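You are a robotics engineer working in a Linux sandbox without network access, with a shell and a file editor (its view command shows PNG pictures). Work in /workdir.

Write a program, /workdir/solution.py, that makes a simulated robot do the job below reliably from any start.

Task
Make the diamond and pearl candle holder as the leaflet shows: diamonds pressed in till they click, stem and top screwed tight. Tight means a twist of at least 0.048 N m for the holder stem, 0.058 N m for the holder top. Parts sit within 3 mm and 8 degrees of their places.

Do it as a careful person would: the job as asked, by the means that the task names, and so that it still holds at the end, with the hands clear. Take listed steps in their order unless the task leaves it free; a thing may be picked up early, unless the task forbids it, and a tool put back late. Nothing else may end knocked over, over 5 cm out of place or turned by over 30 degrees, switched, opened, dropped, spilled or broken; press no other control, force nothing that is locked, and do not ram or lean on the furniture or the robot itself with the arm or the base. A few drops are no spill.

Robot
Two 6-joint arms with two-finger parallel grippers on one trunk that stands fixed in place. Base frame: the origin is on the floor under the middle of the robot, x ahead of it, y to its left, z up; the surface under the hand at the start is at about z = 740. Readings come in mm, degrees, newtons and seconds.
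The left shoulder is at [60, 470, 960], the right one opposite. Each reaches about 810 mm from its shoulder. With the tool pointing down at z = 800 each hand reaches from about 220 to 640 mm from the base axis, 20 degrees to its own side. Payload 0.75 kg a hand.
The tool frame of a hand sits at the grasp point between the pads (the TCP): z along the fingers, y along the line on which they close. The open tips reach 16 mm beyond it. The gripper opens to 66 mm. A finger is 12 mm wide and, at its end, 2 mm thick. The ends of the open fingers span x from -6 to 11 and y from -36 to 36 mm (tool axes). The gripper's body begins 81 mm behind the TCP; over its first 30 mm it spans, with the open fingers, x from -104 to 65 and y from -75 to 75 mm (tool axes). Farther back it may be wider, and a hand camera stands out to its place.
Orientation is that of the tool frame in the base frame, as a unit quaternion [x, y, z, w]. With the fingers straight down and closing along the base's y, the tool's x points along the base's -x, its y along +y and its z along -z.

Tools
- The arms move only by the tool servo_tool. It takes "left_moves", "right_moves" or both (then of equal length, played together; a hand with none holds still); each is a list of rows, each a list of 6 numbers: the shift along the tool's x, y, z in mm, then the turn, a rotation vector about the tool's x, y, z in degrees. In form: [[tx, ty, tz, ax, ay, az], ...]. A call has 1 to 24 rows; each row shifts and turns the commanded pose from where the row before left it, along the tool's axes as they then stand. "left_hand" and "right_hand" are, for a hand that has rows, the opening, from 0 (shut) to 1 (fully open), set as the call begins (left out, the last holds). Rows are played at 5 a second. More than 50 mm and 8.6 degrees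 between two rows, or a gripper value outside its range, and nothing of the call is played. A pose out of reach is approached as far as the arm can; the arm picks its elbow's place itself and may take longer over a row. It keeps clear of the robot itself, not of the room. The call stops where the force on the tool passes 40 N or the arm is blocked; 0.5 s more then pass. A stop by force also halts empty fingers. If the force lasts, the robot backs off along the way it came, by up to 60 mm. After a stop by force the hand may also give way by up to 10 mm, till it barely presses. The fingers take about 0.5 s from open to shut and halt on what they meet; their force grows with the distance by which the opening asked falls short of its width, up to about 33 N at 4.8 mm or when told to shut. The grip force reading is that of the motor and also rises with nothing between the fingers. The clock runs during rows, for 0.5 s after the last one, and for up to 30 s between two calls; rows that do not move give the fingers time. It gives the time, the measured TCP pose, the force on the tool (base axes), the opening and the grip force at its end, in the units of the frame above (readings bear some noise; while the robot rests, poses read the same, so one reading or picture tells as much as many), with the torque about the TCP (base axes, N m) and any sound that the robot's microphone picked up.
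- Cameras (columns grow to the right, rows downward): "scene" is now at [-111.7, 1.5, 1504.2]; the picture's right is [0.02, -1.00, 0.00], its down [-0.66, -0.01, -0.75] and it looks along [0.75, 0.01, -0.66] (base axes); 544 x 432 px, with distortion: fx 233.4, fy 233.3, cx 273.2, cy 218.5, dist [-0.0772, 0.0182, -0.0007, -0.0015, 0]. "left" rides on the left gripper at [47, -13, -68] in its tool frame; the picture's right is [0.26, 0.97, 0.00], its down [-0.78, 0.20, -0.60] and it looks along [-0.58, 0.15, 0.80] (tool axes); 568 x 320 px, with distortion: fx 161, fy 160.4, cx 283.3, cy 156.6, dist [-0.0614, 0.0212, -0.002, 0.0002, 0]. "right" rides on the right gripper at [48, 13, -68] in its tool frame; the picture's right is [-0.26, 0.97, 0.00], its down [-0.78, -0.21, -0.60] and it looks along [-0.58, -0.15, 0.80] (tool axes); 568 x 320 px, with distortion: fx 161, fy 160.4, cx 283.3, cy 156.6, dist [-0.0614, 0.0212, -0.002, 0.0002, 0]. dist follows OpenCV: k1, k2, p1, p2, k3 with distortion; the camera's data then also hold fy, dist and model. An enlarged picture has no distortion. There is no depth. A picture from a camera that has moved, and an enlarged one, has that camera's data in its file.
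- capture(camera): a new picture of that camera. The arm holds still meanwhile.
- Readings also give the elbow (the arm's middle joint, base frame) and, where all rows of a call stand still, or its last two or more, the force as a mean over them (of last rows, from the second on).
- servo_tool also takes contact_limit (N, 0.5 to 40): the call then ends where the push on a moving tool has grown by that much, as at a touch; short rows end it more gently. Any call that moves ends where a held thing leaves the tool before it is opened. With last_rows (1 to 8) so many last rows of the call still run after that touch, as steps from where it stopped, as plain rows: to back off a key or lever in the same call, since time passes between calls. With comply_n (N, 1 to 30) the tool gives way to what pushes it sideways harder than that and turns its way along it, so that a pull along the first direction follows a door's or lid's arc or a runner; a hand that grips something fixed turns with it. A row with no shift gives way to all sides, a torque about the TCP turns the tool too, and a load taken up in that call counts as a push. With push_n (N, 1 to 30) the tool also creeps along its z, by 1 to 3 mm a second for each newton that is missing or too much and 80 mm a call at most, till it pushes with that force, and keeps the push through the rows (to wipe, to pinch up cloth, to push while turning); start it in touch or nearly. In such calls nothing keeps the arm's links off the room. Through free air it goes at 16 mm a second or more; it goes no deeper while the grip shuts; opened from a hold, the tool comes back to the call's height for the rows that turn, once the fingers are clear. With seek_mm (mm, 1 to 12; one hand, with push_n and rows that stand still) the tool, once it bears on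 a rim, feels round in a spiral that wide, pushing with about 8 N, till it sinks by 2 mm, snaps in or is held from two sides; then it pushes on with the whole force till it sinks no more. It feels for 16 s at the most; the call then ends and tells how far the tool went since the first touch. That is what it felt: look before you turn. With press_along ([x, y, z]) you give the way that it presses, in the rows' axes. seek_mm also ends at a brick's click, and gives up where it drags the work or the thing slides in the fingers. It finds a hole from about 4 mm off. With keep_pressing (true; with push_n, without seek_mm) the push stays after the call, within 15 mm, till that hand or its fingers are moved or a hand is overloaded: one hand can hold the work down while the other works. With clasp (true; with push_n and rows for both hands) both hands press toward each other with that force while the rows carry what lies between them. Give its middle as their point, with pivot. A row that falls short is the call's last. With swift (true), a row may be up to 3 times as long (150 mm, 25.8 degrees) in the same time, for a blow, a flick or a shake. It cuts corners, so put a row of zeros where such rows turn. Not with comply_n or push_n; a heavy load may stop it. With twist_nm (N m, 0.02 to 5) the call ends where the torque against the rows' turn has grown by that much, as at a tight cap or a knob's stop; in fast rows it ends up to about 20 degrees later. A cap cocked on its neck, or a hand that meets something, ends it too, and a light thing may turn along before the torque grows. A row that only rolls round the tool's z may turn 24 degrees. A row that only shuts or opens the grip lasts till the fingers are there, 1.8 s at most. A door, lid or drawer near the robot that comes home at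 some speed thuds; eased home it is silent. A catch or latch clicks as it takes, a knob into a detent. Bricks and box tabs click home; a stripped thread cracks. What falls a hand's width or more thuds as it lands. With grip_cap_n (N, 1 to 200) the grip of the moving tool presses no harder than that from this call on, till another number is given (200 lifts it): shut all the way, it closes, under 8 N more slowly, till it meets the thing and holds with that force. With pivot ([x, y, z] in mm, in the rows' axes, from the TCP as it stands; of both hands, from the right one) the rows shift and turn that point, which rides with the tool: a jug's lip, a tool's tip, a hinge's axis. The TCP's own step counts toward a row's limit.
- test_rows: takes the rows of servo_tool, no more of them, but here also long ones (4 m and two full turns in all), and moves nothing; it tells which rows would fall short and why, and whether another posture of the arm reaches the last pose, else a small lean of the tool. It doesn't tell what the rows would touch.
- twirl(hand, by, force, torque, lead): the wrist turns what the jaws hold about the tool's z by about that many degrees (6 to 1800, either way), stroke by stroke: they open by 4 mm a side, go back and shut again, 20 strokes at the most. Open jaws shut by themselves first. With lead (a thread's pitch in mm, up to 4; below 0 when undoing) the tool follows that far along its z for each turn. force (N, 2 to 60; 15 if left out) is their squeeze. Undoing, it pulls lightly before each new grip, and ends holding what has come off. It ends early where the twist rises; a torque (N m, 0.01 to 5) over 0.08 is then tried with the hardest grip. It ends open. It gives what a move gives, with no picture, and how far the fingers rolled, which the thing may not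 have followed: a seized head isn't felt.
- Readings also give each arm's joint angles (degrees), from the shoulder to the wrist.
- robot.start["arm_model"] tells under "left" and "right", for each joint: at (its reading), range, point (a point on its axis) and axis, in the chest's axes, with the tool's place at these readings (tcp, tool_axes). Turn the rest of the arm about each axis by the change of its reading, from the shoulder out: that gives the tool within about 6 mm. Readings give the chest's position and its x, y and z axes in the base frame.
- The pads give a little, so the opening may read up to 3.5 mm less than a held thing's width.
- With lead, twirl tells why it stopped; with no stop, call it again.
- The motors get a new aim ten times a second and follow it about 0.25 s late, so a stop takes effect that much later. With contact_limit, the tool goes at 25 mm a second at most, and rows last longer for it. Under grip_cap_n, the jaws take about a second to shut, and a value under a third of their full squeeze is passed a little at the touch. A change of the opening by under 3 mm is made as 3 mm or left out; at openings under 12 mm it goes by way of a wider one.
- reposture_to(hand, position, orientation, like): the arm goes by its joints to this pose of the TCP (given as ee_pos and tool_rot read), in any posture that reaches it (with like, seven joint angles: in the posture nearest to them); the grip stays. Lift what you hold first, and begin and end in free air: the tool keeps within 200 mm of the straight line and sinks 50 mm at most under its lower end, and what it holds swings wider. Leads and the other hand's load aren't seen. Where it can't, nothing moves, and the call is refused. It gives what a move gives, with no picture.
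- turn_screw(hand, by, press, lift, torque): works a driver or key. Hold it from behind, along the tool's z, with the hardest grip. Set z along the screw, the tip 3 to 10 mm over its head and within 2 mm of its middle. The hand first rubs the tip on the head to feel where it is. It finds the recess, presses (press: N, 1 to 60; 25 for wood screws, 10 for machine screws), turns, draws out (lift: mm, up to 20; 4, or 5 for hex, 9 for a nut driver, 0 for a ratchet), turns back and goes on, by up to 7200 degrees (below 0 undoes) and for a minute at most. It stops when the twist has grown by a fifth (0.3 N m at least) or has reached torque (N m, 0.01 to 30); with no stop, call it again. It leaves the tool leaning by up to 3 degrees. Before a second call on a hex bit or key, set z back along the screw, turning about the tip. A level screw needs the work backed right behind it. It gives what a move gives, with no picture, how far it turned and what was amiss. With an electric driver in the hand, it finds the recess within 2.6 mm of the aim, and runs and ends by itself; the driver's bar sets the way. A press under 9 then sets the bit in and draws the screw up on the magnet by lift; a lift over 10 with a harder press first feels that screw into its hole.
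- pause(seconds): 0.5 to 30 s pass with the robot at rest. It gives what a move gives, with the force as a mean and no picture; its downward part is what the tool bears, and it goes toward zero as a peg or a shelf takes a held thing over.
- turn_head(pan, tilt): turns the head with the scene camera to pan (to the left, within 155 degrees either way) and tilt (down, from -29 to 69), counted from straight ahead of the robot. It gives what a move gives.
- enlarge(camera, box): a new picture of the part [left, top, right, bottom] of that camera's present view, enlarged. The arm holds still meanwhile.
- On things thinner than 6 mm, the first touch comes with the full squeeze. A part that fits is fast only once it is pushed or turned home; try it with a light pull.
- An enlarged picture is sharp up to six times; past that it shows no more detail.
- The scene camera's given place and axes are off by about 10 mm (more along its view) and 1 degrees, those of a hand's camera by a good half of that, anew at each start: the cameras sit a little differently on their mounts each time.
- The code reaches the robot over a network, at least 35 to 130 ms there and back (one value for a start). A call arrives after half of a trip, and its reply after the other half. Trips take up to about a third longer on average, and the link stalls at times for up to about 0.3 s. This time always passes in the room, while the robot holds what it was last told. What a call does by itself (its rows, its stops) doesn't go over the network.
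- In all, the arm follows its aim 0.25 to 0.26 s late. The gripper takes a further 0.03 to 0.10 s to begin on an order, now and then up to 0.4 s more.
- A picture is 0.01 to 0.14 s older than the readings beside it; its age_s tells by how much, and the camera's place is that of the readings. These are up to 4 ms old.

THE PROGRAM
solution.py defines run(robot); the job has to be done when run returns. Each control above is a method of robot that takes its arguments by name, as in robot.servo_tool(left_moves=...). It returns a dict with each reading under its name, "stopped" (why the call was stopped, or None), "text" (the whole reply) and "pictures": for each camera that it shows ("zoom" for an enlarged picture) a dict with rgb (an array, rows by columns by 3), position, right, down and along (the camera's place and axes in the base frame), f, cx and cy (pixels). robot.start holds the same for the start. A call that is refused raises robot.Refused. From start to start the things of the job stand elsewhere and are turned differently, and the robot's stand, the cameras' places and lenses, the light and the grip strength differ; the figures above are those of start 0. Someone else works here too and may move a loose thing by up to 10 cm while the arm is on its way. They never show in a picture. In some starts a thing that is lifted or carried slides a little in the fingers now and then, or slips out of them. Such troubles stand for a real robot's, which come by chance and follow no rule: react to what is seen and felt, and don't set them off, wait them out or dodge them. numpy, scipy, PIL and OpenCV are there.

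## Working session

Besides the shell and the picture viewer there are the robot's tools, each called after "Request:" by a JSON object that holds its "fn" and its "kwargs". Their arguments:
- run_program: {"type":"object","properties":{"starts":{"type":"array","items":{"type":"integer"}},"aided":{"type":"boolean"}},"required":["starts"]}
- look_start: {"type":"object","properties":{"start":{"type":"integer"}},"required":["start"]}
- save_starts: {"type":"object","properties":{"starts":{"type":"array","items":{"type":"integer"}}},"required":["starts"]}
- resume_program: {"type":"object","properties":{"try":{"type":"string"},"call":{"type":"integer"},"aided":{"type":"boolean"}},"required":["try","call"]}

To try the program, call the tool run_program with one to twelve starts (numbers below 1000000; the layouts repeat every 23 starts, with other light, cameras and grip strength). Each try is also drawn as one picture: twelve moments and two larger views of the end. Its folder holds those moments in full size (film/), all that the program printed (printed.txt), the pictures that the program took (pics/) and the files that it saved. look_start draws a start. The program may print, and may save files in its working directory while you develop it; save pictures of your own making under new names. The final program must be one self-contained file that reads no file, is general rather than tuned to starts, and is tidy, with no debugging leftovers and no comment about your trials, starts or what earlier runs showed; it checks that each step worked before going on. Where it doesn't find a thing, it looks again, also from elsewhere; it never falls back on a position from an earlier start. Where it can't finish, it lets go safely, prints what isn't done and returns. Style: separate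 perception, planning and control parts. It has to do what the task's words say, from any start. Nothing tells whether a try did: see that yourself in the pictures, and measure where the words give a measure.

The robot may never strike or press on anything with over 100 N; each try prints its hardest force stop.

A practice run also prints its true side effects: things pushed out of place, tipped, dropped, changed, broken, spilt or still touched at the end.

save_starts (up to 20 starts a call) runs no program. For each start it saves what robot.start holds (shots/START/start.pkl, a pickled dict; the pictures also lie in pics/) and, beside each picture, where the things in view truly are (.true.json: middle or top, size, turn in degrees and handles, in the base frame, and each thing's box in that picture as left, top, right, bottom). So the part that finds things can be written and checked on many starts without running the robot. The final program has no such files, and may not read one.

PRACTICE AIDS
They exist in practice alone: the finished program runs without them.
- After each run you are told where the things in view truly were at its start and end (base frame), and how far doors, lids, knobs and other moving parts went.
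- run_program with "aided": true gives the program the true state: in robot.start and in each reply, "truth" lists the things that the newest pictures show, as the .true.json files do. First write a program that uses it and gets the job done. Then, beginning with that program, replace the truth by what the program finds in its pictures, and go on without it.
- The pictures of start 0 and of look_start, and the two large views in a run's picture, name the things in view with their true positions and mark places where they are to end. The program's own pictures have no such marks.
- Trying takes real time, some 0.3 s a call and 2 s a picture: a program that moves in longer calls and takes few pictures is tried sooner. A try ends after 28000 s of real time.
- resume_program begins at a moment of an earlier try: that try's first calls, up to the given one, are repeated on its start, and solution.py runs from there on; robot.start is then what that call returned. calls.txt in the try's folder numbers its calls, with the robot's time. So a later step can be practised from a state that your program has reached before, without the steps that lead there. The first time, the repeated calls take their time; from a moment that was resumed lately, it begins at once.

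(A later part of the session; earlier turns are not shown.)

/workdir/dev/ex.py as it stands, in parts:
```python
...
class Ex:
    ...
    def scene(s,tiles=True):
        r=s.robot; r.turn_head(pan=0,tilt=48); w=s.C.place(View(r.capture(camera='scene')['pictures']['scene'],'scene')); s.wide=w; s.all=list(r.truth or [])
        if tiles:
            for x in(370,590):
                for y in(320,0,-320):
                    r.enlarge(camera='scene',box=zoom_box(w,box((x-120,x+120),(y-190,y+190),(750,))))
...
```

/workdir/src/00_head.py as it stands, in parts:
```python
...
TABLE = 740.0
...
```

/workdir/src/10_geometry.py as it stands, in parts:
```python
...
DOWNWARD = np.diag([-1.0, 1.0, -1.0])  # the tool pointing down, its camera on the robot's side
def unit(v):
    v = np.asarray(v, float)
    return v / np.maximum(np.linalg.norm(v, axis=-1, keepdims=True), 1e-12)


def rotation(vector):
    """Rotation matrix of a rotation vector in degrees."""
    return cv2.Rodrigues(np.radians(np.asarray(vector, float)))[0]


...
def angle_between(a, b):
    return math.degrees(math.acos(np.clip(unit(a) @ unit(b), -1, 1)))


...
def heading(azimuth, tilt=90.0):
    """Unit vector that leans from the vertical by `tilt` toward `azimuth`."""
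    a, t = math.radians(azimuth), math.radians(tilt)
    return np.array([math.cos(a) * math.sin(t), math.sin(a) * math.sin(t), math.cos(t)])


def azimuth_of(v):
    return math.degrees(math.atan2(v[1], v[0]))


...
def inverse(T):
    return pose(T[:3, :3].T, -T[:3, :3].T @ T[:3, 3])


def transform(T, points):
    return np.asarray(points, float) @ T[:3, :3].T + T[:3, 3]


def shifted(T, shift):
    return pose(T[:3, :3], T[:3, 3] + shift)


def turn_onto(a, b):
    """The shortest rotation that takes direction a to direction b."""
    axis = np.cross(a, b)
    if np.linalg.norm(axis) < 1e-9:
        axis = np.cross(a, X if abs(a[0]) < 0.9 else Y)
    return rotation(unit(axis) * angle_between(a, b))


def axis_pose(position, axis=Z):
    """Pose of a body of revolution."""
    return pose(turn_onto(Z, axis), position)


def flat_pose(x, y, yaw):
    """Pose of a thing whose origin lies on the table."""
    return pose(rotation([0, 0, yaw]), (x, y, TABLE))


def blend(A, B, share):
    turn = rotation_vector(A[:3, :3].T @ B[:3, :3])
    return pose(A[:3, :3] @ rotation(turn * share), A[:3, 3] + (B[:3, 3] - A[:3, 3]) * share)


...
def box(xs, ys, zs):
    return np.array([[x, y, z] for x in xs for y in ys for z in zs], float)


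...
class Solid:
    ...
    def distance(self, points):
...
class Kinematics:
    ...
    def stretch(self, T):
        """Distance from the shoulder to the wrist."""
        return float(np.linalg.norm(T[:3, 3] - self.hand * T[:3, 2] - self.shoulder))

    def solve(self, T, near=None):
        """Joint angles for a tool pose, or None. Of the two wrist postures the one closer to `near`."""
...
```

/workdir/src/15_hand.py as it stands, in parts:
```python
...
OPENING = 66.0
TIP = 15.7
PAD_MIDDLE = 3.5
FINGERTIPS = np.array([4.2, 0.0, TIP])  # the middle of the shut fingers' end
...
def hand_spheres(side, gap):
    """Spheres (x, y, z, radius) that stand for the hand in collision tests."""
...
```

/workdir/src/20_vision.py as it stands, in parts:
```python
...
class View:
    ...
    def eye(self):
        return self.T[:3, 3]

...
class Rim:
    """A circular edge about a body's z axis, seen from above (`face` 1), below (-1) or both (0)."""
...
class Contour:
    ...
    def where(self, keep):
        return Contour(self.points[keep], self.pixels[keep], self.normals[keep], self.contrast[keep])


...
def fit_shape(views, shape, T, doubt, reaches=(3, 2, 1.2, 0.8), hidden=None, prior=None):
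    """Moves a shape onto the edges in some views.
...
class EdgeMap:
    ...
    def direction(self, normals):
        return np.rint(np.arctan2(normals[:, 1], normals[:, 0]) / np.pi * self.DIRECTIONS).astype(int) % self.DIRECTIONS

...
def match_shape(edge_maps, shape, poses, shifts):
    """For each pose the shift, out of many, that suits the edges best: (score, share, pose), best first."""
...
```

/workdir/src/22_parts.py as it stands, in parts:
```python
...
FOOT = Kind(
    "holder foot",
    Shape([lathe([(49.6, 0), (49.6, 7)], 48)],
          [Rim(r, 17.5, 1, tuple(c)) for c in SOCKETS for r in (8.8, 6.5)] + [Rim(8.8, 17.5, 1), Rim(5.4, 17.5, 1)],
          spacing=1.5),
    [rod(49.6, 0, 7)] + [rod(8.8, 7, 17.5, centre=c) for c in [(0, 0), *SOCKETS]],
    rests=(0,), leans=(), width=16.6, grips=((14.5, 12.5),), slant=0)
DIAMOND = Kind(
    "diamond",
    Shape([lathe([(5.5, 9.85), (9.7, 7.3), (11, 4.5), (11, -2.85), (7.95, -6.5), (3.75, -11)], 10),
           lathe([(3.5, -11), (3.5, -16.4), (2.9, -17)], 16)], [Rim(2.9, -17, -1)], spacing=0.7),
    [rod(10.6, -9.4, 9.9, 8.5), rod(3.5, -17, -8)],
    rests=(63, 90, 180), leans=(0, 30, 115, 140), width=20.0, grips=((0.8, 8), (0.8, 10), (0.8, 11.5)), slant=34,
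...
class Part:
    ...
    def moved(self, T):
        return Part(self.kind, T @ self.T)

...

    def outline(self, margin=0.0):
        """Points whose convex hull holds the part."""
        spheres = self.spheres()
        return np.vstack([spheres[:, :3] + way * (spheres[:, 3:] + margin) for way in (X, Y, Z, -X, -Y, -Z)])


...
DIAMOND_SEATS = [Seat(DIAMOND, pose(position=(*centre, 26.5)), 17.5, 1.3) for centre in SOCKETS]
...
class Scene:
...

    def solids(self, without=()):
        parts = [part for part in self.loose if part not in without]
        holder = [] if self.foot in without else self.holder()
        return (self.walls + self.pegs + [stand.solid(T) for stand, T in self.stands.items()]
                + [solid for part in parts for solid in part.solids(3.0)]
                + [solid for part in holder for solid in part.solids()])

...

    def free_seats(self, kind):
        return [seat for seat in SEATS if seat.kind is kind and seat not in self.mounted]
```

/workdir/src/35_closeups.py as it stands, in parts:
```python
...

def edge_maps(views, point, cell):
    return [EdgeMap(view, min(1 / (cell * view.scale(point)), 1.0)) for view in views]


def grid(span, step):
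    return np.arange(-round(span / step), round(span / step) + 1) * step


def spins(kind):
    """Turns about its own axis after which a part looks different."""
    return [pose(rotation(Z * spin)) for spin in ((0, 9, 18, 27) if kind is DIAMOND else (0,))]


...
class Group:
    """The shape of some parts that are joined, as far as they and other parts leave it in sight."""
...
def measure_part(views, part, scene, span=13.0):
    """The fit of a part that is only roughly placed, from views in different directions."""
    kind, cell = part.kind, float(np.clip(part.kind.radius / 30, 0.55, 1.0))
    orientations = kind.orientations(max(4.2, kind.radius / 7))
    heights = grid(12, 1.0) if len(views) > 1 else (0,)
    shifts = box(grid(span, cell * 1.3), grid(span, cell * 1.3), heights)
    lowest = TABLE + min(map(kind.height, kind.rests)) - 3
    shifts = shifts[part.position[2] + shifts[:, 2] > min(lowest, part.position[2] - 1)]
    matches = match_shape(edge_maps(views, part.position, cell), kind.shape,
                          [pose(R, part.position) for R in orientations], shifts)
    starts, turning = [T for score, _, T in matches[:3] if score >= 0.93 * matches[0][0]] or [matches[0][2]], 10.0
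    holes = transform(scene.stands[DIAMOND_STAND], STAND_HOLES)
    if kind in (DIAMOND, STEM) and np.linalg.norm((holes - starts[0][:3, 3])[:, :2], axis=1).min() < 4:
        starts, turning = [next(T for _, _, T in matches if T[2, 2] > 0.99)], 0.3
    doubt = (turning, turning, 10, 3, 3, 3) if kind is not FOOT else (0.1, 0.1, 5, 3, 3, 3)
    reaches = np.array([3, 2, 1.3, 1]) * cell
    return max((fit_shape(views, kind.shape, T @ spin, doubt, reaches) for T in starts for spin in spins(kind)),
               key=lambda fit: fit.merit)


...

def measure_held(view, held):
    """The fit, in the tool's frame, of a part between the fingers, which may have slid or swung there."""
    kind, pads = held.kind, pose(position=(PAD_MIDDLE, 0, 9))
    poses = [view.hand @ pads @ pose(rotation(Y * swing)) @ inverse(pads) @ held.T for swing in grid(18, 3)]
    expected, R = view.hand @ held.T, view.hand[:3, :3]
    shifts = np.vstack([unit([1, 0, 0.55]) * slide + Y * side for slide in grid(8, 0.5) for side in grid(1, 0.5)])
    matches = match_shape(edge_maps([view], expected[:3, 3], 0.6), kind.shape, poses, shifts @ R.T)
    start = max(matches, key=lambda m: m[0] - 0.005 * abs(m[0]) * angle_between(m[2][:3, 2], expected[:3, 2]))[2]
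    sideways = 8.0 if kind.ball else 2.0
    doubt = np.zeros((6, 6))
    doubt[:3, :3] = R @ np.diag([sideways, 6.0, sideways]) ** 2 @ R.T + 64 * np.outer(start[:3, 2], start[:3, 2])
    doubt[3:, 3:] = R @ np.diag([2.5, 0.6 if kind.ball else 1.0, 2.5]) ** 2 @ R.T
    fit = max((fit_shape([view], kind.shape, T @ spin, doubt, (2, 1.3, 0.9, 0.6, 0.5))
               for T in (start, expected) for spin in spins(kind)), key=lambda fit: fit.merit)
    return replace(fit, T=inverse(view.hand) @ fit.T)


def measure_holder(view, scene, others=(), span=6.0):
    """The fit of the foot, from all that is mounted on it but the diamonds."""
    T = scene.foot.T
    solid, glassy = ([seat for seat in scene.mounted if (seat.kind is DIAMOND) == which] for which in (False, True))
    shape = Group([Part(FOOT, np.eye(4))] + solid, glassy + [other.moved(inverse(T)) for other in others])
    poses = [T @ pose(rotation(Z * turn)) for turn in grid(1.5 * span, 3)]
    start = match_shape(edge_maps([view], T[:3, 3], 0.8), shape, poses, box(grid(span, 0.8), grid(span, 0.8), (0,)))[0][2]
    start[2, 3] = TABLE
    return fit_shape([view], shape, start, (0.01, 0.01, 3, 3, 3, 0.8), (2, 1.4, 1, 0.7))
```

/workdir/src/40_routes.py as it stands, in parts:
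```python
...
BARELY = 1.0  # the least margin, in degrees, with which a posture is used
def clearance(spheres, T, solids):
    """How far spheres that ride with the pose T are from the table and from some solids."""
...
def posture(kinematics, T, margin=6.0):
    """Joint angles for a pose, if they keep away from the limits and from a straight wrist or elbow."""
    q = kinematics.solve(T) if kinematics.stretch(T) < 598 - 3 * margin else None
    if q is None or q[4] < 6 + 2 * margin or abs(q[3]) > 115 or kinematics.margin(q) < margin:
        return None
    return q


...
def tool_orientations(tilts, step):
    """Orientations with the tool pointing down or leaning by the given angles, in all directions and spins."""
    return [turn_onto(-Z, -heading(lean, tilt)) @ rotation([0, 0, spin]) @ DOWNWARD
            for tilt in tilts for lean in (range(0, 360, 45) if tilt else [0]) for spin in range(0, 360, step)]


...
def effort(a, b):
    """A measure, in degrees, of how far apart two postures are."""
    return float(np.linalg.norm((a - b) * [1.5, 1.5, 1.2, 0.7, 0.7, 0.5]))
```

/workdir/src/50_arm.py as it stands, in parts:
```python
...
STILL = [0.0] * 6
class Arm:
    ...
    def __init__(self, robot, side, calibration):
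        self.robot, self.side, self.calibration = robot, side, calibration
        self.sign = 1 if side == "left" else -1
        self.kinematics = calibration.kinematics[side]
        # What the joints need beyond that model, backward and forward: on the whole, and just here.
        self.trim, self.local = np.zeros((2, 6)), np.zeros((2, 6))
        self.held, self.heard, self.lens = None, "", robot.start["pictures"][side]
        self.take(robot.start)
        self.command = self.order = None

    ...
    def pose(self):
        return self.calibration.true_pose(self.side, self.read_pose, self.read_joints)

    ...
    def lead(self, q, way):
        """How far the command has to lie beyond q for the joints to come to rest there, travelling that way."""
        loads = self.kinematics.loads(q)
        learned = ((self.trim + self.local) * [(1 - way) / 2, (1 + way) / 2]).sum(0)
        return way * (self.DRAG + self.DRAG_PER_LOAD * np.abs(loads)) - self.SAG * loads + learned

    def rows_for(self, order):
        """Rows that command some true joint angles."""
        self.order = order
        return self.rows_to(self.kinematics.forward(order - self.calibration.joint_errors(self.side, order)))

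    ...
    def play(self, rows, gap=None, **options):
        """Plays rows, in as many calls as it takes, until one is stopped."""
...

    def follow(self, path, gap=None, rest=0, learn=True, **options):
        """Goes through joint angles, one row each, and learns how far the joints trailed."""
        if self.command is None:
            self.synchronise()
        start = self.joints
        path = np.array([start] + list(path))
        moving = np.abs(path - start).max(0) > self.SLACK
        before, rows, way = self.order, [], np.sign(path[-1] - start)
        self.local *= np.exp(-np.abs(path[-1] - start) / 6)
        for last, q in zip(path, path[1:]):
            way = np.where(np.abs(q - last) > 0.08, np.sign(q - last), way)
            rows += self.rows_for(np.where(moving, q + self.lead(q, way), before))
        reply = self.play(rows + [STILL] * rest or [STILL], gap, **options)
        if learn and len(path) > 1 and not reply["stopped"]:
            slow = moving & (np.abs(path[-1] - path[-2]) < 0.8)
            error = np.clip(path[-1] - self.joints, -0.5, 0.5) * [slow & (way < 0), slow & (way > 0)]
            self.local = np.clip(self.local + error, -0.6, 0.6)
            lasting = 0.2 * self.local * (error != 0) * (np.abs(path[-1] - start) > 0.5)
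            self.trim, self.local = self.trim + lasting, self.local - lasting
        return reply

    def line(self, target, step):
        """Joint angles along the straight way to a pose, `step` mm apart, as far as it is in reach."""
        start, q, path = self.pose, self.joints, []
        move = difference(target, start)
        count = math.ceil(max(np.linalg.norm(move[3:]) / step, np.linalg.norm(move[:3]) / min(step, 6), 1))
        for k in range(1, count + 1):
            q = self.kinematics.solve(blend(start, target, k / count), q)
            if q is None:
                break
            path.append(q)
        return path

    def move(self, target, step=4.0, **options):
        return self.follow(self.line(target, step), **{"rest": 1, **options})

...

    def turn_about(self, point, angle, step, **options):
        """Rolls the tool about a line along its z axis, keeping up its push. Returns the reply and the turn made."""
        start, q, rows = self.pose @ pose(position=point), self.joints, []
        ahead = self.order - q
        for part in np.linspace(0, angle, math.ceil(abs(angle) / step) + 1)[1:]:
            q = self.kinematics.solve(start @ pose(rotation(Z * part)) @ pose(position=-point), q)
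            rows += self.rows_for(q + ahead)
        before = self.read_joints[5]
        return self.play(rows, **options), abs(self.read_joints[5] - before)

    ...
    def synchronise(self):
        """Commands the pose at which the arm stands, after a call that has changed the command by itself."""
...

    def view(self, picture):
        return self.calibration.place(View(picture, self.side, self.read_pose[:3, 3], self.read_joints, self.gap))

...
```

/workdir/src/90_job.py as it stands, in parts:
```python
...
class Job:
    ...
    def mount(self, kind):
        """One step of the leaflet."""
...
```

```bash
cd /workdir; cat dev/t16.py dev/t17.py; sed -n 1,41p dev/e25.py; head -30 /tmp/all.txt | cut -c1-200; cp -r src /workdir/dev/src_029
```

```text
# offline: plan_grasp for all parts of all layouts, from the truth
exec(open('/workdir/dev/lib.py').read())
KINDS={'holder foot':FOOT,'large white pearl':WHITE_PEARL,'large pink pearl':PINK_PEARL,'pearl band':BAND,'votive candle':CANDLE,'large diamond':DIAMOND,'holder stem':STEM,'holder top':TOP}
OFF={FOOT:-9,DIAMOND:3.6,CANDLE:-7.6}
def truth_part(t,az=None):
    k=KINDS[t['name']]; ax=heading(t['yaw'] if az is None else az,t['tilt'])
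    T=axis_pose(np.array(t['centre'])+ax*OFF.get(k,0),ax)
    if k is FOOT: T=flat_pose(*t['centre'][:2],t['yaw'])
    return Part(k,T)
class Fake:
    def __init__(s,st): s.start=st
def setup(s):
    st=pickle.load(open(f'/workdir/shots/{s}/start.pkl','rb')); rig=Rig(Fake(st)); sc=rig.scene
    tr=json.load(open(glob.glob(f'/workdir/shots/{s}/pics/*scene.true.json')[0]))['things']
    for t in tr:
        if t['name']=='diamond stand': sc.stands[DIAMOND_STAND]=flat_pose(*t['centre'][:2],t['yaw']+90)
        elif t['name']=='pearl stand': sc.stands[PEARL_STAND]=flat_pose(*t['centre'][:2],t['yaw']+90)
        elif t['name']=='holder foot': sc.foot=truth_part(t)
        elif t['name'] in KINDS: sc.loose.append(truth_part(t))
    return rig
if __name__=='__main__':
  for s in map(int,sys.argv[1:]):
    rig=setup(s); sc=rig.scene; out=[]
    def plan(p):
        t0=time.time(); r=[]
        for a in rig.arms_for(p.position):
            c,g=plan_grasp(a,p,sc); r.append((c,g,a))
            if g: break
        c,g,a=r[-1]
        out.append('%s%s t%.0f:%s'%(p.kind.name.split()[-1][:2],a.side[0].upper(),angle_between(p.axis,Z),'NONE %s'%p.position if g is None else '%.0f/%.0f/%.0f'%(c,angle_between(g.tool[:3,2],-Z),angle_between(g.held.axis,-Z)))+('(%.0fs)'%(time.time()-t0) if time.time()-t0>3 else ''))
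    plan(sc.foot); sc.foot=Part(FOOT,flat_pose(335,0,s*7))
    for seat in SEATS:
        p=min((p for p in sc.loose if p.kind is seat.kind),key=lambda p:p.position[0]); plan(p); sc.loose.remove(p); sc.mounted.append(seat)
    print(s,' | '.join(out),flush=True)
exec(open('/workdir/dev/t16.py').read().split("if __name__")[0])
from collections import Counter
for s,xy in((3,(626,168)),(6,(612,32)),(8,(615,155)),(16,(687,122)),(4,(639,30)),(9,(642,-44))):
  for nostem in(0,1):
    rig=setup(s); sc=rig.scene; sc.foot=Part(FOOT,flat_pose(335,0,0)); p=min(sc.loose,key=lambda p:np.linalg.norm(p.position[:2]-xy))
    sc.loose=[q for q in sc.loose if q is p or (q.kind is not DIAMOND and not(nostem and q.kind is STEM))]
    out=[]
    for a in rig.arms:
      others=sc.solids([p]); own=p.solids(); az0=azimuth_of(p.position-a.kinematics.shoulder)
      for tilt in range(0,70,4):
        for az in range(-70,71,10):
          z=heading(az0+az,180-tilt); R0=turn_onto(Z,z)
          if a.kinematics.stretch(pose(R0,p.position-z*11))>597: continue
          for spin in range(0,360,15):
            R=R0@rotation(Z*spin)
            for depth in(9,12.5):
                T=pose(R,p.position-R@[3.5,0,depth])
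                if posture(a.kinematics,T,1) is None: continue
                sp=hand_spheres(a.side,28); r=clearance(sp,T,others)
                if r>-3: out.append((r,tilt,az,spin,depth,R[2,1],R[:,1]@p.axis,clearance(sp,T,own),a.sign))
    out=np.array(sorted(out,reverse=True)).reshape(-1,9); print(s,xy,'nostem',nostem,len(out),(out[:,0]>1).sum()); print(out[:3])
def slopes(k,q,point):
    p=transform(k.forward(q),point)
    return np.array([transform(k.forward(q+0.01*e),point)-p for e in np.eye(6)]).T/0.01
def mv(arm,target,step,point,V):
    start=arm.joints; path=np.array(arm.line(target,step)); k=arm.kinematics
    slack=np.array(V['slack'])
    if V['comp']:
        idle=(np.abs(path-start).max(0)<slack)*np.array([1,0,1,0,0,0]); J=slopes(k,start,point); lack=(path-start)*idle
        path=path-lack; A=J[:,[1,3,4]]; path[:,[1,3,4]]+=np.linalg.solve(A.T@A+.3*np.eye(3),A.T@J@lack.T).T
    moving=np.abs(path-start).max(0)>slack; rows=[]; way=np.sign(path[-1]-start); last=start
    for q in path:
        way=np.where(np.abs(q-last)>0.08,np.sign(q-last),way); last=q
        o=np.where(moving,q+arm.lead(q,way),start+arm.lead(start,0*way) if V['centre'] else arm.order)
        rows+=arm.rows_for(o)
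    return arm.play(rows+[STILL])
def run(robot):
    R=Logged(robot); rig=Rig(R); rng=np.random.default_rng(1); point=np.array([3.5,0,25.]); res={}
    S1=[.06,.06,.1,.15,.15,.4]; S2=[.1,.06,.25,.1,.1,.4]; S3=[.2,.06,.45,.1,.1,.4]
    Vs={'old':dict(slack=S1,comp=0,centre=0,step=2.5),'big':dict(slack=S1,comp=0,centre=0,step=8.1),'centre':dict(slack=S2,comp=0,centre=1,step=4.1),
        'comp':dict(slack=S3,comp=1,centre=1,step=4.1),'compbig':dict(slack=S3,comp=1,centre=1,step=8.1)}
    for arm in rig.arms: rig.park(arm)
    for arm in rig.arms:
      arm.SAG=Arm.SAG*[1,1.03,1,1,1,1]
      for trial in range(16):
        tilt=[0,10,20,30][trial%4]; az=rng.uniform(0,360) if tilt<15 else -60*arm.sign+rng.uniform(-50,50)
        for _ in range(50):
            Rm=turn_onto(-Z,heading(az,180-tilt))@rotation(Z*rng.uniform(0,360))@DOWNWARD
            goal=np.array([335+rng.uniform(-30,30),rng.uniform(-30,30),rng.choice([800.,860])]); T=pose(Rm,goal-Rm@point)
            q=posture(arm.kinematics,shifted(T,Z*50))
            if q is not None: break
        else: continue
        rad=unit((goal-arm.kinematics.shoulder)*[1,1,0]); B=np.array([rad,np.cross(Z,rad),Z]); f=lambda z=0:B@(transform(arm.pose,point)-goal-Z*z)
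        for name,V in Vs.items():
            q=posture(arm.kinematics,shifted(T,Z*24+heading(rng.uniform(0,360))*2),1); q0=posture(arm.kinematics,shifted(T,Z*40+heading(rng.uniform(0,360))*15),1)
            if q0 is None or q is None: continue
            arm.follow(joint_path(arm.kinematics,[arm.joints,q0,q]),rest=1,learn=False)
            mv(arm,shifted(T,Z*15),max(V['step'],5),point,V); a=f(15)
            mv(arm,shifted(T,Z*7.5),V['step'],point,V); b=f(7.5)
            mv(arm,T,V['step'],point,V); res.setdefault(name,[]).append(np.r_[a,b,f()])
      rig.park(arm)
    _pickle.dump(res,open('res.pkl','wb'))
== start 0 [319.9, 149.8, 1018.6] [375.5, -181.5, 1010.8] [0.9, 41.4] [0.1, 0.1, 960.0] [-1.1170e+02  1.5000e+00  1.5042e+03] 233.4 161.0 161.0 (320, 568, 3)
   holder foot        [524, -93, 749] [100, 100, 18] 24 0 [740, 758]
   large white pearl  [456, -255, 762] [22, 23, 21] -80 0 [752, 773]
   large pink pearl   [441, -326, 762] [22, 23, 21] 176 0 [752, 773]
   large white pearl  [522, -368, 762] [22, 23, 21] -18 0 [752, 773]
   pearl band         [602, -350, 759] [57, 57, 14] -80 0 [752, 765]
   votive candle      [540, -424, 767] [36, 36, 55] 127 0 [740, 795]
   large diamond      [506, 285, 750] [21, 22, 27] -106 90 [740, 761]
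   large diamond      [474, 121, 761] [21, 22, 27] -91 0 [748, 775]
   large diamond      [344, 57, 750] [21, 22, 27] -37 90 [740, 761]
   large diamond      [486, 211, 753] [21, 22, 27] 117 114 [734, 772]
   large diamond      [423, 141, 750] [21, 22, 27] -111 90 [740, 761]
   large diamond      [523, 68, 761] [21, 22, 27] -91 0 [748, 775]
   holder stem        [584, 118, 793] [18, 18, 89] -91 0 [748, 837]
   holder top         [566, -268, 776] [52, 52, 48] -34 0 [752, 800]
   pearl stand        [535, -303, 750] [200, 200, 20] -80 0 [740, 760]
   diamond stand      [529, 120, 747] [160, 170, 15] -91 0 [740, 755]
== start 1 [333.1, 118.3, 1048.5] [329.0, -126.7, 1047.8] [-19.7, 43.9] [-0.2, -0.1, 960.0] [-119.3  -31.3 1500.2] 255.2 161.0 161.0 (320, 568, 3)
   holder foot        [555, -149, 749] [100, 100, 18] 65 0 [740, 758]
   large white pearl  [465, -290, 762] [22, 23, 21] -90 0 [752, 773]
   large pink pearl   [465, -350, 762] [22, 23, 21] -90 0 [752, 773]
   large white pearl  [557, -350, 762] [22, 23, 21] 107 0 [752, 773]
   pearl band         [582, -436, 759] [57, 57, 14] 28 0 [752, 765]
   votive candle      [462, -491, 767] [36, 36, 55] 34 0 [740, 795]
   large diamond      [508, 174, 750] [21, 22, 27] 160 90 [740, 761]
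   large diamond      [409, -15, 750] [21, 22, 27] 147 90 [736, 765]
   large diamond      [465, 18, 761] [21, 22, 27] -90 0 [748, 775]
   large diamond      [556, 243, 750] [21, 22, 27] 74 90 [740, 761]
   large diamond      [515, 70, 761] [21, 22, 27] -90 0 [748, 775]
   large diamond      [531, -36, 749] [21, 22, 27] -131 63 [729, 768]
```

```bash
cd /workdir; python3 - <<'EOF'
import re
p='src/50_arm.py'; s=open(p).read()
s=s.replace('''        # What the joints need beyond that model, backward and forward: on the whole, and just here.
        self.trim, self.local = np.zeros((2, 6)), np.zeros((2, 6))
''','')
s=s.replace('''        learned = ((self.trim + self.local) * [(1 - way) / 2, (1 + way) / 2]).sum(0)
        return way * (self.DRAG + self.DRAG_PER_LOAD * np.abs(loads)) - self.SAG * loads + learned
''','''        return way * (self.DRAG + self.DRAG_PER_LOAD * np.abs(loads)) - self.SAG * loads
''')
a=s.index('    def follow('); b=s.index('    def line(')
s=s[:a]+'''    def follow(self, path, gap=None, **options):
        """Goes through joint angles, one row each, and comes to rest."""
        if self.command is None:
            self.synchronise()
        start = self.joints
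        path = np.array([start] + list(path))
        moving = np.abs(path - start).max(0) > self.SLACK
        before, rows, way = self.order, [], np.sign(path[-1] - start)
        for last, q in zip(path, path[1:]):
            way = np.where(np.abs(q - last) > 0.08, np.sign(q - last), way)
            rows += self.rows_for(np.where(moving, q + self.lead(q, way), before))
        return self.play(rows + [STILL], gap, **options)

'''+s[b:]
a=s.index('    def move('); b=s.index('    def turn_about(')
s=s[:a]+'''    def move(self, target, step=7.0):
        return self.follow(self.line(target, step))

    def rise(self, height):
        return self.move(shifted(self.pose, Z * height))

    def miss(self, target, point):
        """How far a point that rides with the tool is from where it would be at some pose."""
        return transform(self.pose, point) - transform(target, point)

    def aim(self, target, point, tolerance, tries=4):
        """Comes down onto a pose, and again while a point of the tool lands too far to one side."""
        for attempt in range(tries):
            if attempt or np.linalg.norm(self.miss(target, point)) > 13:
                reply = self.move(shifted(target, Z * 8))
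                if reply["stopped"]:
                    break
            reply = self.move(target, 4.5)
            if reply["stopped"] or np.linalg.norm(self.miss(target, point)[:2]) < tolerance:
                break
        return reply

'''+s[b:]
s=s.replace('''    def view(self, picture):''','''    def holds(self):
        return self.held is not None and self.gap > 0.6 * self.held.kind.width

    def view(self, picture):''')
open(p,'w').write(s)

p='src/22_parts.py'; s=open(p).read()
s=s.replace('''rests=(0,), leans=(), width=16.6, grips=((14.5, 12.5),), slant=0)''','''rests=(0,), leans=(), width=16.6, grips=(), slant=0)''')
s=s.replace('''[Rim(2.9, -17, -1)], spacing=0.7),''','''[Rim(2.9, -17, -1), Rim(5.3, 9.85, 1)], spacing=0.7),''')
s=s.replace('''    def outline(self, margin=0.0):''','''    def lowest(self):
        spheres = self.spheres()
        return float((spheres[:, 2] - spheres[:, 3]).min())

    def outline(self, margin=0.0):''')
s=s.replace('''    def free_seats(self, kind):''','''    def room(self, points, without=()):
        """How far some points are from the nearest thing."""
        return np.min([solid.distance(points) for solid in self.solids(without)], axis=0)

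    def place(self, seat):
        return transform(self.foot.T, seat.position)

    def free_seats(self, kind):''')
open(p,'w').write(s)

p='src/10_geometry.py'; s=open(p).read()
s=s.replace('''def blend(''','''def flattened(T):
    return flat_pose(*T[:2, 3], azimuth_of(T[:3, 0]))


def blend(''')
open(p,'w').write(s)
EOF
cat > src/45_grasps.py <<'EOF'
# ======================================================================================
# Planning: how to take a part, and how to put it down or in
# ======================================================================================

SITE = np.array([335.0, 0.0, TABLE])  # where both hands can work on the holder from straight above
HOVER = 14.0  # how far over the holder a part waits while the holder is measured
STROKE = 310.0  # degrees that the wrist turns a screwed part at a time


def cheapest(options, extra, slack=0.0):
    """The best, or within `slack` of it, of some (cost, option) pairs once a slower further cost is added."""
    best = math.inf, None
    for cost, option in sorted(options, key=lambda pair: pair[0]):
        if cost + slack >= best[0]:
            break
        best = min(best, (cost + extra(option), option), key=lambda pair: pair[0])
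    return best


def stroke_cost(arm, T, back, gap, solids):
    """What speaks against a tool pose that is reached in a straight line from `back`."""
    q, before = (posture(arm.kinematics, end, BARELY) for end in (T, shifted(T, back)))
    if q is None or before is None or np.abs(q - before).max() > 45:
        return math.inf
    spheres = hand_spheres(arm.side, round(gap))
    room = math.inf
    for share in (0, 0.15, 0.4, 1):
        room = min(room, clearance(spheres, shifted(T, back * share), solids))
        if room < -0.5:
            return math.inf
    margin = arm.kinematics.margin(q)
    excess = [arm.kinematics.stretch(T) - 545, 32 - q[4], 60 - 4 * q[4], 20 - margin, 60 - 12 * margin]
    return 6 * max(3 - room, 0) ** 2 + 0.4 * np.maximum(excess, 0).sum() + 0.03 * effort(q, arm.read_joints)


def carrying_poses(held, position, tilt):
    """Tool poses, all round, that have a held part at some place with its axis tilted by that much."""
    axis = heading(0, tilt)
    R = turn_onto(held.axis, axis)
    if tilt > 0:
        R = max((rotation(axis * roll) @ R for roll in range(0, 360, 3)), key=lambda R: -R[2, 2])
    turned = [rotation(Z * azimuth) @ R for azimuth in range(0, 360, 10)]
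    return [pose(R, position - R @ held.position) for R in turned]


def release_gap(kind, gap=0.0):
    return min(max(kind.width + (8 if kind.ball else 11), gap + 6), OPENING)


def mountable(held, spare=4.0):
    """Whether a part lies in the fingers so that it can be mounted as it is."""
    return angle_between(held.axis, -Z) <= held.kind.slant + spare and abs(held.axis[1]) < 0.3


def plan_mount(arm, held, seats, scene):
    """The cost, and the seat and tool pose, of the best way to bring a held part to one of some seats."""
    options = []
    for seat in seats:
        nearness = 0.15 * (700 - np.linalg.norm(scene.place(seat) - arm.kinematics.shoulder))
        options += [(nearness, (seat, T)) for T in carrying_poses(held, scene.place(seat) + Z * seat.proud, 0)]
    solids, gap = scene.solids(), release_gap(held.kind)
    return cheapest(options, lambda way: stroke_cost(arm, way[1], Z * (way[0].entry + HOVER), gap, solids))


def upright_over(tool, held, position):
    """The nearest tool pose that has a held part upright at some place."""
    R = turn_onto(tool[:3, :3] @ held.axis, Z) @ tool[:3, :3]
    return pose(R, position - R @ held.position)


def plan_showing(arm, T, scene):
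    """A posture, like the tool pose T and near it, in which the camera sees the held part against bare table."""
    held, solids = arm.held, scene.solids()
    sight = unit(T[:3, :3] @ (held.position - arm.calibration.mount(arm.side)[:3, 3]))
    upward = turn_onto(sight, heading(azimuth_of(sight), max(angle_between(sight, Z), 135)))
    R, sight = upward @ T[:3, :3], upward @ sight
    spots = box(range(240, 600, 20), arm.sign * np.arange(-140, 520, 20), (TABLE + 5,))
    lack = np.maximum(1.8 * held.kind.radius + 25 - scene.room(spots), 0)
    spheres, options = np.vstack([hand_spheres(arm.side, round(arm.gap)), held.spheres()]), []
    for height in held.kind.radius + np.array([30, 65, 110]):
        for place, cost in zip(spots + sight * height / sight[2] - R @ held.position, 8 * lack + 0.5 * height):
            options.append((cost + 0.3 * np.linalg.norm(place - T[:3, 3]), pose(R, place)))

    def extra(shown):
        free = posture(arm.kinematics, shown, 3.0) is not None and clearance(spheres, shown, solids) > 15
        return 0.0 if free else math.inf

    shown = cheapest(options, extra)[1]
    return None if shown is None else posture(arm.kinematics, shown, 3.0)


def plan_press(arm, point, solids):
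    """The cost and tool pose of the best way to set the shut fingers' end on a point."""
    options = [(tilt, pose(R, point - R @ FINGERTIPS)) for tilt in (0, 10, 20) for R in tool_orientations((tilt,), 20)]
    return cheapest(options, lambda T: stroke_cost(arm, shifted(T, Z * 4), Z * 18, 0, solids), 10)


def wound_back(arm, position, local):
    """The upright tool pose, its wrist wound back for a stroke, that has a point of the tool at some place."""
    q = arm.kinematics.solve(pose(DOWNWARD, position - DOWNWARD @ local))
    R = DOWNWARD @ rotation(Z * (0 if q is None else -STROKE / 2 - q[5] * arm.kinematics.signs[5]))
    return pose(R, position - R @ local)


def free_spots(arm, scene, without=()):
    """Some free places on the table at which a hand can lean every way."""
    spots = box(range(300, 490, 30), arm.sign * np.arange(110, 530, 30), (TABLE + 10,))
    room = scene.room(spots, without)
    reach = np.linalg.norm((spots - arm.kinematics.shoulder)[:, :2], axis=1)
    crowded = np.maximum(170 - np.linalg.norm(spots - scene.foot.position, axis=1), 0)
    cost = 3 * np.maximum(75 - room, 0) + np.abs(reach - 410) + crowded + 1000 * (room < 40)
    return [spots[k] * [1, 1, 0] + Z * TABLE for k in np.argsort(cost)[:3]]


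def plan_set_down(arm, held, rest, spots, solids):
    """The cost and tool pose of the best way to leave a held part on the table in one of its rests."""
    kind, options = held.kind, []
    for miss in (0, 8, -8, 16) if kind.ball else (0, 6):
        tilt = abs(rest + miss)
        for rank, spot in enumerate(spots):
            poses = carrying_poses(held, spot + Z * (kind.height(tilt) + 0.8), tilt)
            lean = angle_between(poses[0][:3, 2], -Z)
            if clearance(hand_spheres(arm.side, round(release_gap(kind))), poses[0], []) > 0.5:
                options += [(1.5 * abs(miss) + 6 * rank + max(lean - 30, 0), T) for T in poses]

    def extra(T):
        cost = stroke_cost(arm, T, Z * 35, release_gap(kind), solids)
        if rest and cost < math.inf:
            part = held.moved(T)
            across = unit(np.cross(Z, part.axis))
            z = rotation(across * 40) @ -Z
            again = pose(np.c_[np.cross(-across, z), -across, z], part.position - 10 * z)
            cost += min(stroke_cost(arm, again, Z * 35, kind.width + 10, solids), 60)
        return cost

    return cheapest(options, extra, 20)


def plan_rest(arm, held, spots, solids):
    """The cost and tool pose of the set-down that leaves a held part nearest to upright."""
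    for rank, rest in enumerate(held.kind.rests):
        cost, T = plan_set_down(arm, held, rest, spots, solids)
        if T is not None:
            return 150 * (rank + 1) + cost / 2, T
    return math.inf, None


def plan_release(arm, spots, solids):
    """A tool pose in which the held part, however it lies in the fingers, is as near the table as it gets."""
    gap, options = release_gap(arm.held.kind, arm.gap), []
    spheres = np.vstack([hand_spheres(arm.side, round(gap)) + [0, 0, 0, 1], arm.held.spheres()])
    for R in tool_orientations((0, 15, 30), 30):
        height = TABLE + 0.8 - clearance(spheres, pose(R, Z * TABLE), [])
        for rank, spot in enumerate(spots):
            T = pose(R, (*(spot - R @ arm.held.position)[:2], height))
            options.append((6 * rank + 5 * (arm.held.moved(T).lowest() - TABLE), T))
    return cheapest(options, lambda T: stroke_cost(arm, T, Z * 35, gap, solids), 20)[1]


def upright_in_hand(held):
    """The same part, with its axis turned toward the wrist if either end will do."""
    flip = held.kind.two_ended and held.axis[2] > 0
    return Part(held.kind, held.T @ pose(rotation(X * 180))) if flip else held


@dataclass
class Grasp:
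    tool: np.ndarray
    back: np.ndarray  # from there to where the approach begins
    held: Part  # in the tool's frame
    gap: float


def leaning(y, pitches):
    """Pairs of a pitch and a tool orientation that closes along y, pitched about y from the most upright one."""
    down = unit(y * y[2] - Z)
    for pitch in pitches:
        for z in [rotation(y * way * pitch) @ down for way in (1, -1)] if pitch else [down]:
            yield pitch, np.c_[np.cross(y, z), y, z]


def grasp_options(part):
    """Pairs of a cost and a grasp: the fingers close square to the axis, or on a ball in any direction."""
    kind = part.kind
    level = unit(np.cross(Z, part.axis) + 1e-9 * X)
    closings = [(0, rotation(part.axis * turn) @ level) for turn in range(0, 360, 10)]
    if kind.ball:
        closings += [(40, y) for y in map(heading, range(0, 360, 15)) if abs(y @ part.axis) > 0.25]
    top = part.outline()[:, 2].max()
    for oblique, y in closings:
        for pitch, R in leaning(y, (0, 8, 15, 20, 25, 30, 35, 39, 42, 45, 48, 51) if abs(y[2]) < 0.45 else ()):
            for rank, (height, depth) in enumerate(kind.grips):
                T = pose(R, transform(part.T, Z * height) - R @ [PAD_MIDDLE, 0, depth])
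                back = unit(Z - y * y[2]) * max(top - T[2, 3] + TIP + 10, 30)
                cost = oblique + 40 * abs(y[2]) + 0.1 * pitch + 0.7 * max(pitch - 30, 0) + 5 * rank
                held = upright_in_hand(part.moved(inverse(T)))
                for narrow, margin in enumerate((14, 8)):
                    yield cost + 8 * narrow, Grasp(T, back, held, min(kind.width + margin, OPENING))


def plan_grasp(arm, part, scene):
    """The cost of the best grasp, counting what has to follow it, and that grasp."""
    kind, others, own = part.kind, scene.solids([part]), part.solids()
    spots, known = free_spots(arm, scene, [part])[:1], {}

    def sequel(held):
        cost = plan_mount(arm, held, scene.free_seats(kind)[:2], scene)[0] if mountable(held, 0) else math.inf
        return cost / 4 if cost < math.inf else plan_rest(arm, held, spots, others)[0]

    def least(held):
        """What follows costs at least this. A diamond's peg is in sight where it points toward the camera."""
        slant = angle_between(held.axis, -Z)
        if slant <= kind.slant:
            return 0.0, 0.6 * angle_between(held.axis, -heading(0, 20) if kind is DIAMOND else -Z)
        return 150.0 * (1 + sum(slant > rest + 66 for rest in kind.rests)), 0.0

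    def extra(grasp):
        cost = stroke_cost(arm, grasp.tool, grasp.back, grasp.gap, others + own)
        if cost == math.inf or clearance(hand_spheres(arm.side, round(kind.width + 2)), grasp.tool, own) < -1.5:
            return math.inf
        key = tuple(np.rint(np.r_[grasp.held.axis * 25, grasp.held.position]))
        if key not in known:
            known[key] = sequel(grasp.held)
        return cost + max(known[key] - least(grasp.held)[0], 0)

    return cheapest([(cost + sum(least(grasp.held)), grasp) for cost, grasp in grasp_options(part)], extra, 15)


def plan_any_grasp(arm, part, scene):
    """The cost of the roomiest grasp on a round part that is hemmed in or far off, and that grasp."""
    solids = scene.solids([part], padding=0.0)
    outward, outline, options = azimuth_of(part.position - arm.kinematics.shoulder), part.outline(), []
    for tilt in range(0, 70, 4):
        for turn in range(-70, 71, 10) if tilt else (0,):
            for spin in range(0, 360, 15):
                R = turn_onto(Z, heading(outward + turn, 180 - tilt)) @ rotation(Z * spin)
                across = (outline - part.position) @ R[:, 1]
                for depth in (9, 12.5):
                    middle = [PAD_MIDDLE, -(across.max() + across.min()) / 2, depth]
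                    T, gap = pose(R, part.position - R @ middle), np.ptp(across) + 6
                    if posture(arm.kinematics, T, BARELY) is not None:
                        room = clearance(hand_spheres(arm.side, round(gap)), T, solids)
                        cost = 20 * max(4 - room, 0) + 4 * (gap - part.kind.width) + depth
                        held = upright_in_hand(part.moved(inverse(T)))
                        options += [(cost, Grasp(T, back, held, gap)) for back in (Z * 35, -R[:, 2] * 40) if room > -0.5]
    return cheapest(options, lambda grasp: stroke_cost(arm, grasp.tool, grasp.back, grasp.gap, solids), 15)


def settled(held):
    """How a part lies once the fingers have shut on it: between them, and square to them."""
    pads = np.array([PAD_MIDDLE, 0, 9])
    grip = held.position + held.axis * ((pads - held.position) @ held.axis) * (not held.kind.ball)
    turn = turn_onto(held.axis, unit(held.axis * [1, 0, 1])) if abs(held.axis[1]) < 0.25 else np.eye(3)
    return held.moved(pose(turn, grip * [1, 0, 1] - turn @ grip))


def plan_slide(arm, scene):
    """Places of the foot, a few millimetres apart, along the freest way over the table to the work site."""
    start, shoulder = scene.foot.position, arm.kinematics.shoulder
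    sites = SITE + box(range(-30, 16, 15), range(-30, 31, 10), (0,))
    far = np.hypot(sites[:, 0] - shoulder[0], np.abs(sites[:, 1]) + abs(shoulder[1]))
    crowded = np.maximum(FOOT.radius + 25 - scene.room(sites + Z * 5, [scene.foot]), 0)
    site = sites[np.argmin(2 * crowded + np.maximum(far - 548, 0) + 0.2 * np.linalg.norm(sites - SITE, axis=1))]
    across, steps = unit(np.cross(Z, site - start)), np.linspace(0, 1, 16)[:, None]
    corners = [start + (site - start) * share + across * side for share in (0.2, 0.5, 0.8) for side in grid(120, 10)]
    routes = np.array([np.vstack([start + (c - start) * steps, c + (site - c) * steps[1:]]) for c in corners])
    cost = 0.02 * np.linalg.norm(np.diff(routes, axis=1), axis=2).sum(1)
    reach = np.linalg.norm(routes - shoulder, axis=2)
    cost += 20 * (reach.max(1) - reach[:, [0, -1]].max(1))
    for solid in scene.solids([scene.foot]):
        room = solid.distance(routes.reshape(-1, 3) + Z * 5).reshape(reach.shape) - FOOT.radius
        cost += (1 if solid.round else 20) * np.maximum(np.minimum(room[:, 0], 6) - room.min(1), 0)
    corner = corners[np.argmin(cost)]
    legs = [np.linspace(a, b, math.ceil(np.linalg.norm(b - a) / 8) + 1)[1:] for a, b in ((start, corner), (corner, site))]
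    return np.vstack(legs)


def sliding_poses(arm, T, start, places):
    """The tool poses that take the foot to some places, turning it as the arm's waist turns."""
    shoulder = arm.kinematics.shoulder
    turns = [rotation(Z * (azimuth_of(place - shoulder) - azimuth_of(start - shoulder))) for place in places]
    return [pose(R, place - R @ start) @ T for R, place in zip(turns, places)]


def plan_tow(arm, places, scene):
    """The best grasp on a socket, or on the diamond in it, by which to slide the foot through some places."""
    foot, options, others, solids = scene.foot, [], scene.solids([scene.foot]), scene.solids()
    for seat in DIAMOND_SEATS:
        kind, lift, depth = (DIAMOND, 0.8, 9) if seat in scene.mounted else (FOOT, -12, 12.5)
        handle = scene.place(seat) + Z * lift
        behind = (foot.position - handle) @ unit(places[-1] - foot.position)
        for y in map(heading, range(0, 360, 10)):
            for pitch, R in leaning(y, (0, 15, 25, 35, 42, 48)):
                T = pose(R, handle - R @ [PAD_MIDDLE, 0, depth])
                held = Part(kind, inverse(T) @ pose(position=handle))
                options.append((0.3 * behind + 0.3 * pitch, Grasp(T, Z * 35, held, kind.width + 9)))

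    def extra(grasp):
        cost = stroke_cost(arm, grasp.tool, grasp.back, grasp.gap, solids)
        for T in sliding_poses(arm, grasp.tool, foot.position, places[::-4]) if cost < math.inf else ():
            if posture(arm.kinematics, T, BARELY) is None:
                return math.inf
            cost += 2 * max(3 - clearance(hand_spheres(arm.side, round(grasp.gap)), T, others), 0)
        return cost

    return cheapest(options, extra, 10)


EOF
python3 - <<'EOF'
p='/workdir/src/22_parts.py'; s=open(p).read()
s=s.replace('''    def solids(self, without=()):
        parts''','''    def solids(self, without=(), padding=3.0):
        parts''').replace("part.solids(3.0)]","part.solids(padding)]")
open(p,'w').write(s)
p='/workdir/src/35_closeups.py'; s=open(p).read()
s=s.replace('''    doubt = (turning, turning, 10, 3, 3, 3) if kind is not FOOT else (0.1, 0.1, 5, 3, 3, 3)
    reaches = np.array([3, 2, 1.3, 1]) * cell
''','''    doubt, reaches = (turning, turning, 10, 3, 3, 3), np.array([3, 2, 1.3, 1]) * cell
''')
a=s.index('def measure_held(')
s=s[:a]+'''def measure_held(view, held):
    """The fit, in the tool's frame, of a part between the fingers, which may have slid or swung there."""
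    kind, pads, R = held.kind, pose(position=(PAD_MIDDLE, 0, 9)), view.hand[:3, :3]
    expected = view.hand @ held.T
    edges = edge_maps([view], expected[:3, 3], 0.6)

    def swung(angles):
        return [view.hand @ pads @ pose(rotation(Y * angle)) @ inverse(pads) @ held.T for angle in angles]

    def fitted(T):
        sideways, doubt = 8.0 if kind.ball else 2.0, np.zeros((6, 6))
        doubt[:3, :3] = R @ np.diag([sideways, 6.0, sideways]) ** 2 @ R.T + 64 * np.outer(T[:3, 2], T[:3, 2])
        doubt[3:, 3:] = R @ np.diag([2.5, 0.6 if kind.ball else 1.0, 2.5]) ** 2 @ R.T
        return [fit_shape([view], kind.shape, T @ spin, doubt, (2, 1.3, 0.9, 0.6, 0.5)) for spin in spins(kind)]

    shifts = np.vstack([unit([1, 0, 0.55]) * slide + Y * side for slide in grid(8, 0.5) for side in grid(1, 0.5)])
    matches = match_shape(edges, kind.shape, swung(grid(18, 3)), shifts @ R.T)
    start = max(matches, key=lambda m: m[0] - 0.005 * abs(m[0]) * angle_between(m[2][:3, 2], expected[:3, 2]))[2]
    fit = max(fitted(start) + fitted(expected), key=lambda fit: fit.merit)
    if fit.support < CLEAR:
        anyhow = [axis_pose(expected[:3, 3], axis) for axis in directions(13)] if kind.ball else swung(grid(90, 4))
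        for _, _, T in match_shape(edges, kind.shape, anyhow, shifts @ R.T)[:3]:
            fit = max([fit] + [other for other in fitted(T) if other.support > fit.support + 0.08],
                      key=lambda fit: fit.merit)
    return replace(fit, T=inverse(view.hand) @ fit.T)


def measure_holder(view, T, mounted, others=(), span=6.0, turn=9.0):
    """The fit of the foot, from all that is mounted on it but the diamonds."""
    solid, glassy = ([seat for seat in mounted if (seat.kind is DIAMOND) == which] for which in (False, True))
    shape = Group([Part(FOOT, np.eye(4))] + solid, glassy + [other.moved(inverse(T)) for other in others])
    poses = [T @ pose(rotation(Z * angle)) for angle in grid(turn, 3)]
    shifts = box(grid(span, 0.8), grid(span, 0.8), (0,))
    start = match_shape(edge_maps([view], T[:3, 3], 0.8), shape, poses, shifts)[0][2]
    return fit_shape([view], shape, start, (0.01, 0.01, 3, 3, 3, 0.8), (2, 1.4, 1, 0.7))


'''
s=s.replace('''

def edge_maps(''','''
SURE = 0.4  # share of an outline that has to lie on edges for a part to count as seen
CLEAR = 0.6  # with that share there is no need to look for a better fit


def edge_maps(''',1)
s=s.replace('''def spins(kind):''','''def directions(step):
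    """Unit vectors all round, about that many degrees apart."""
    return [heading(azimuth, tilt) for tilt in np.arange(0, 180.1, step)
            for azimuth in np.linspace(0, 360, 1 + int(360 * heading(0, tilt)[0] / step), False)]


def spins(kind):''')
open(p,'w').write(s)
EOF
```

```text
(no output)
```

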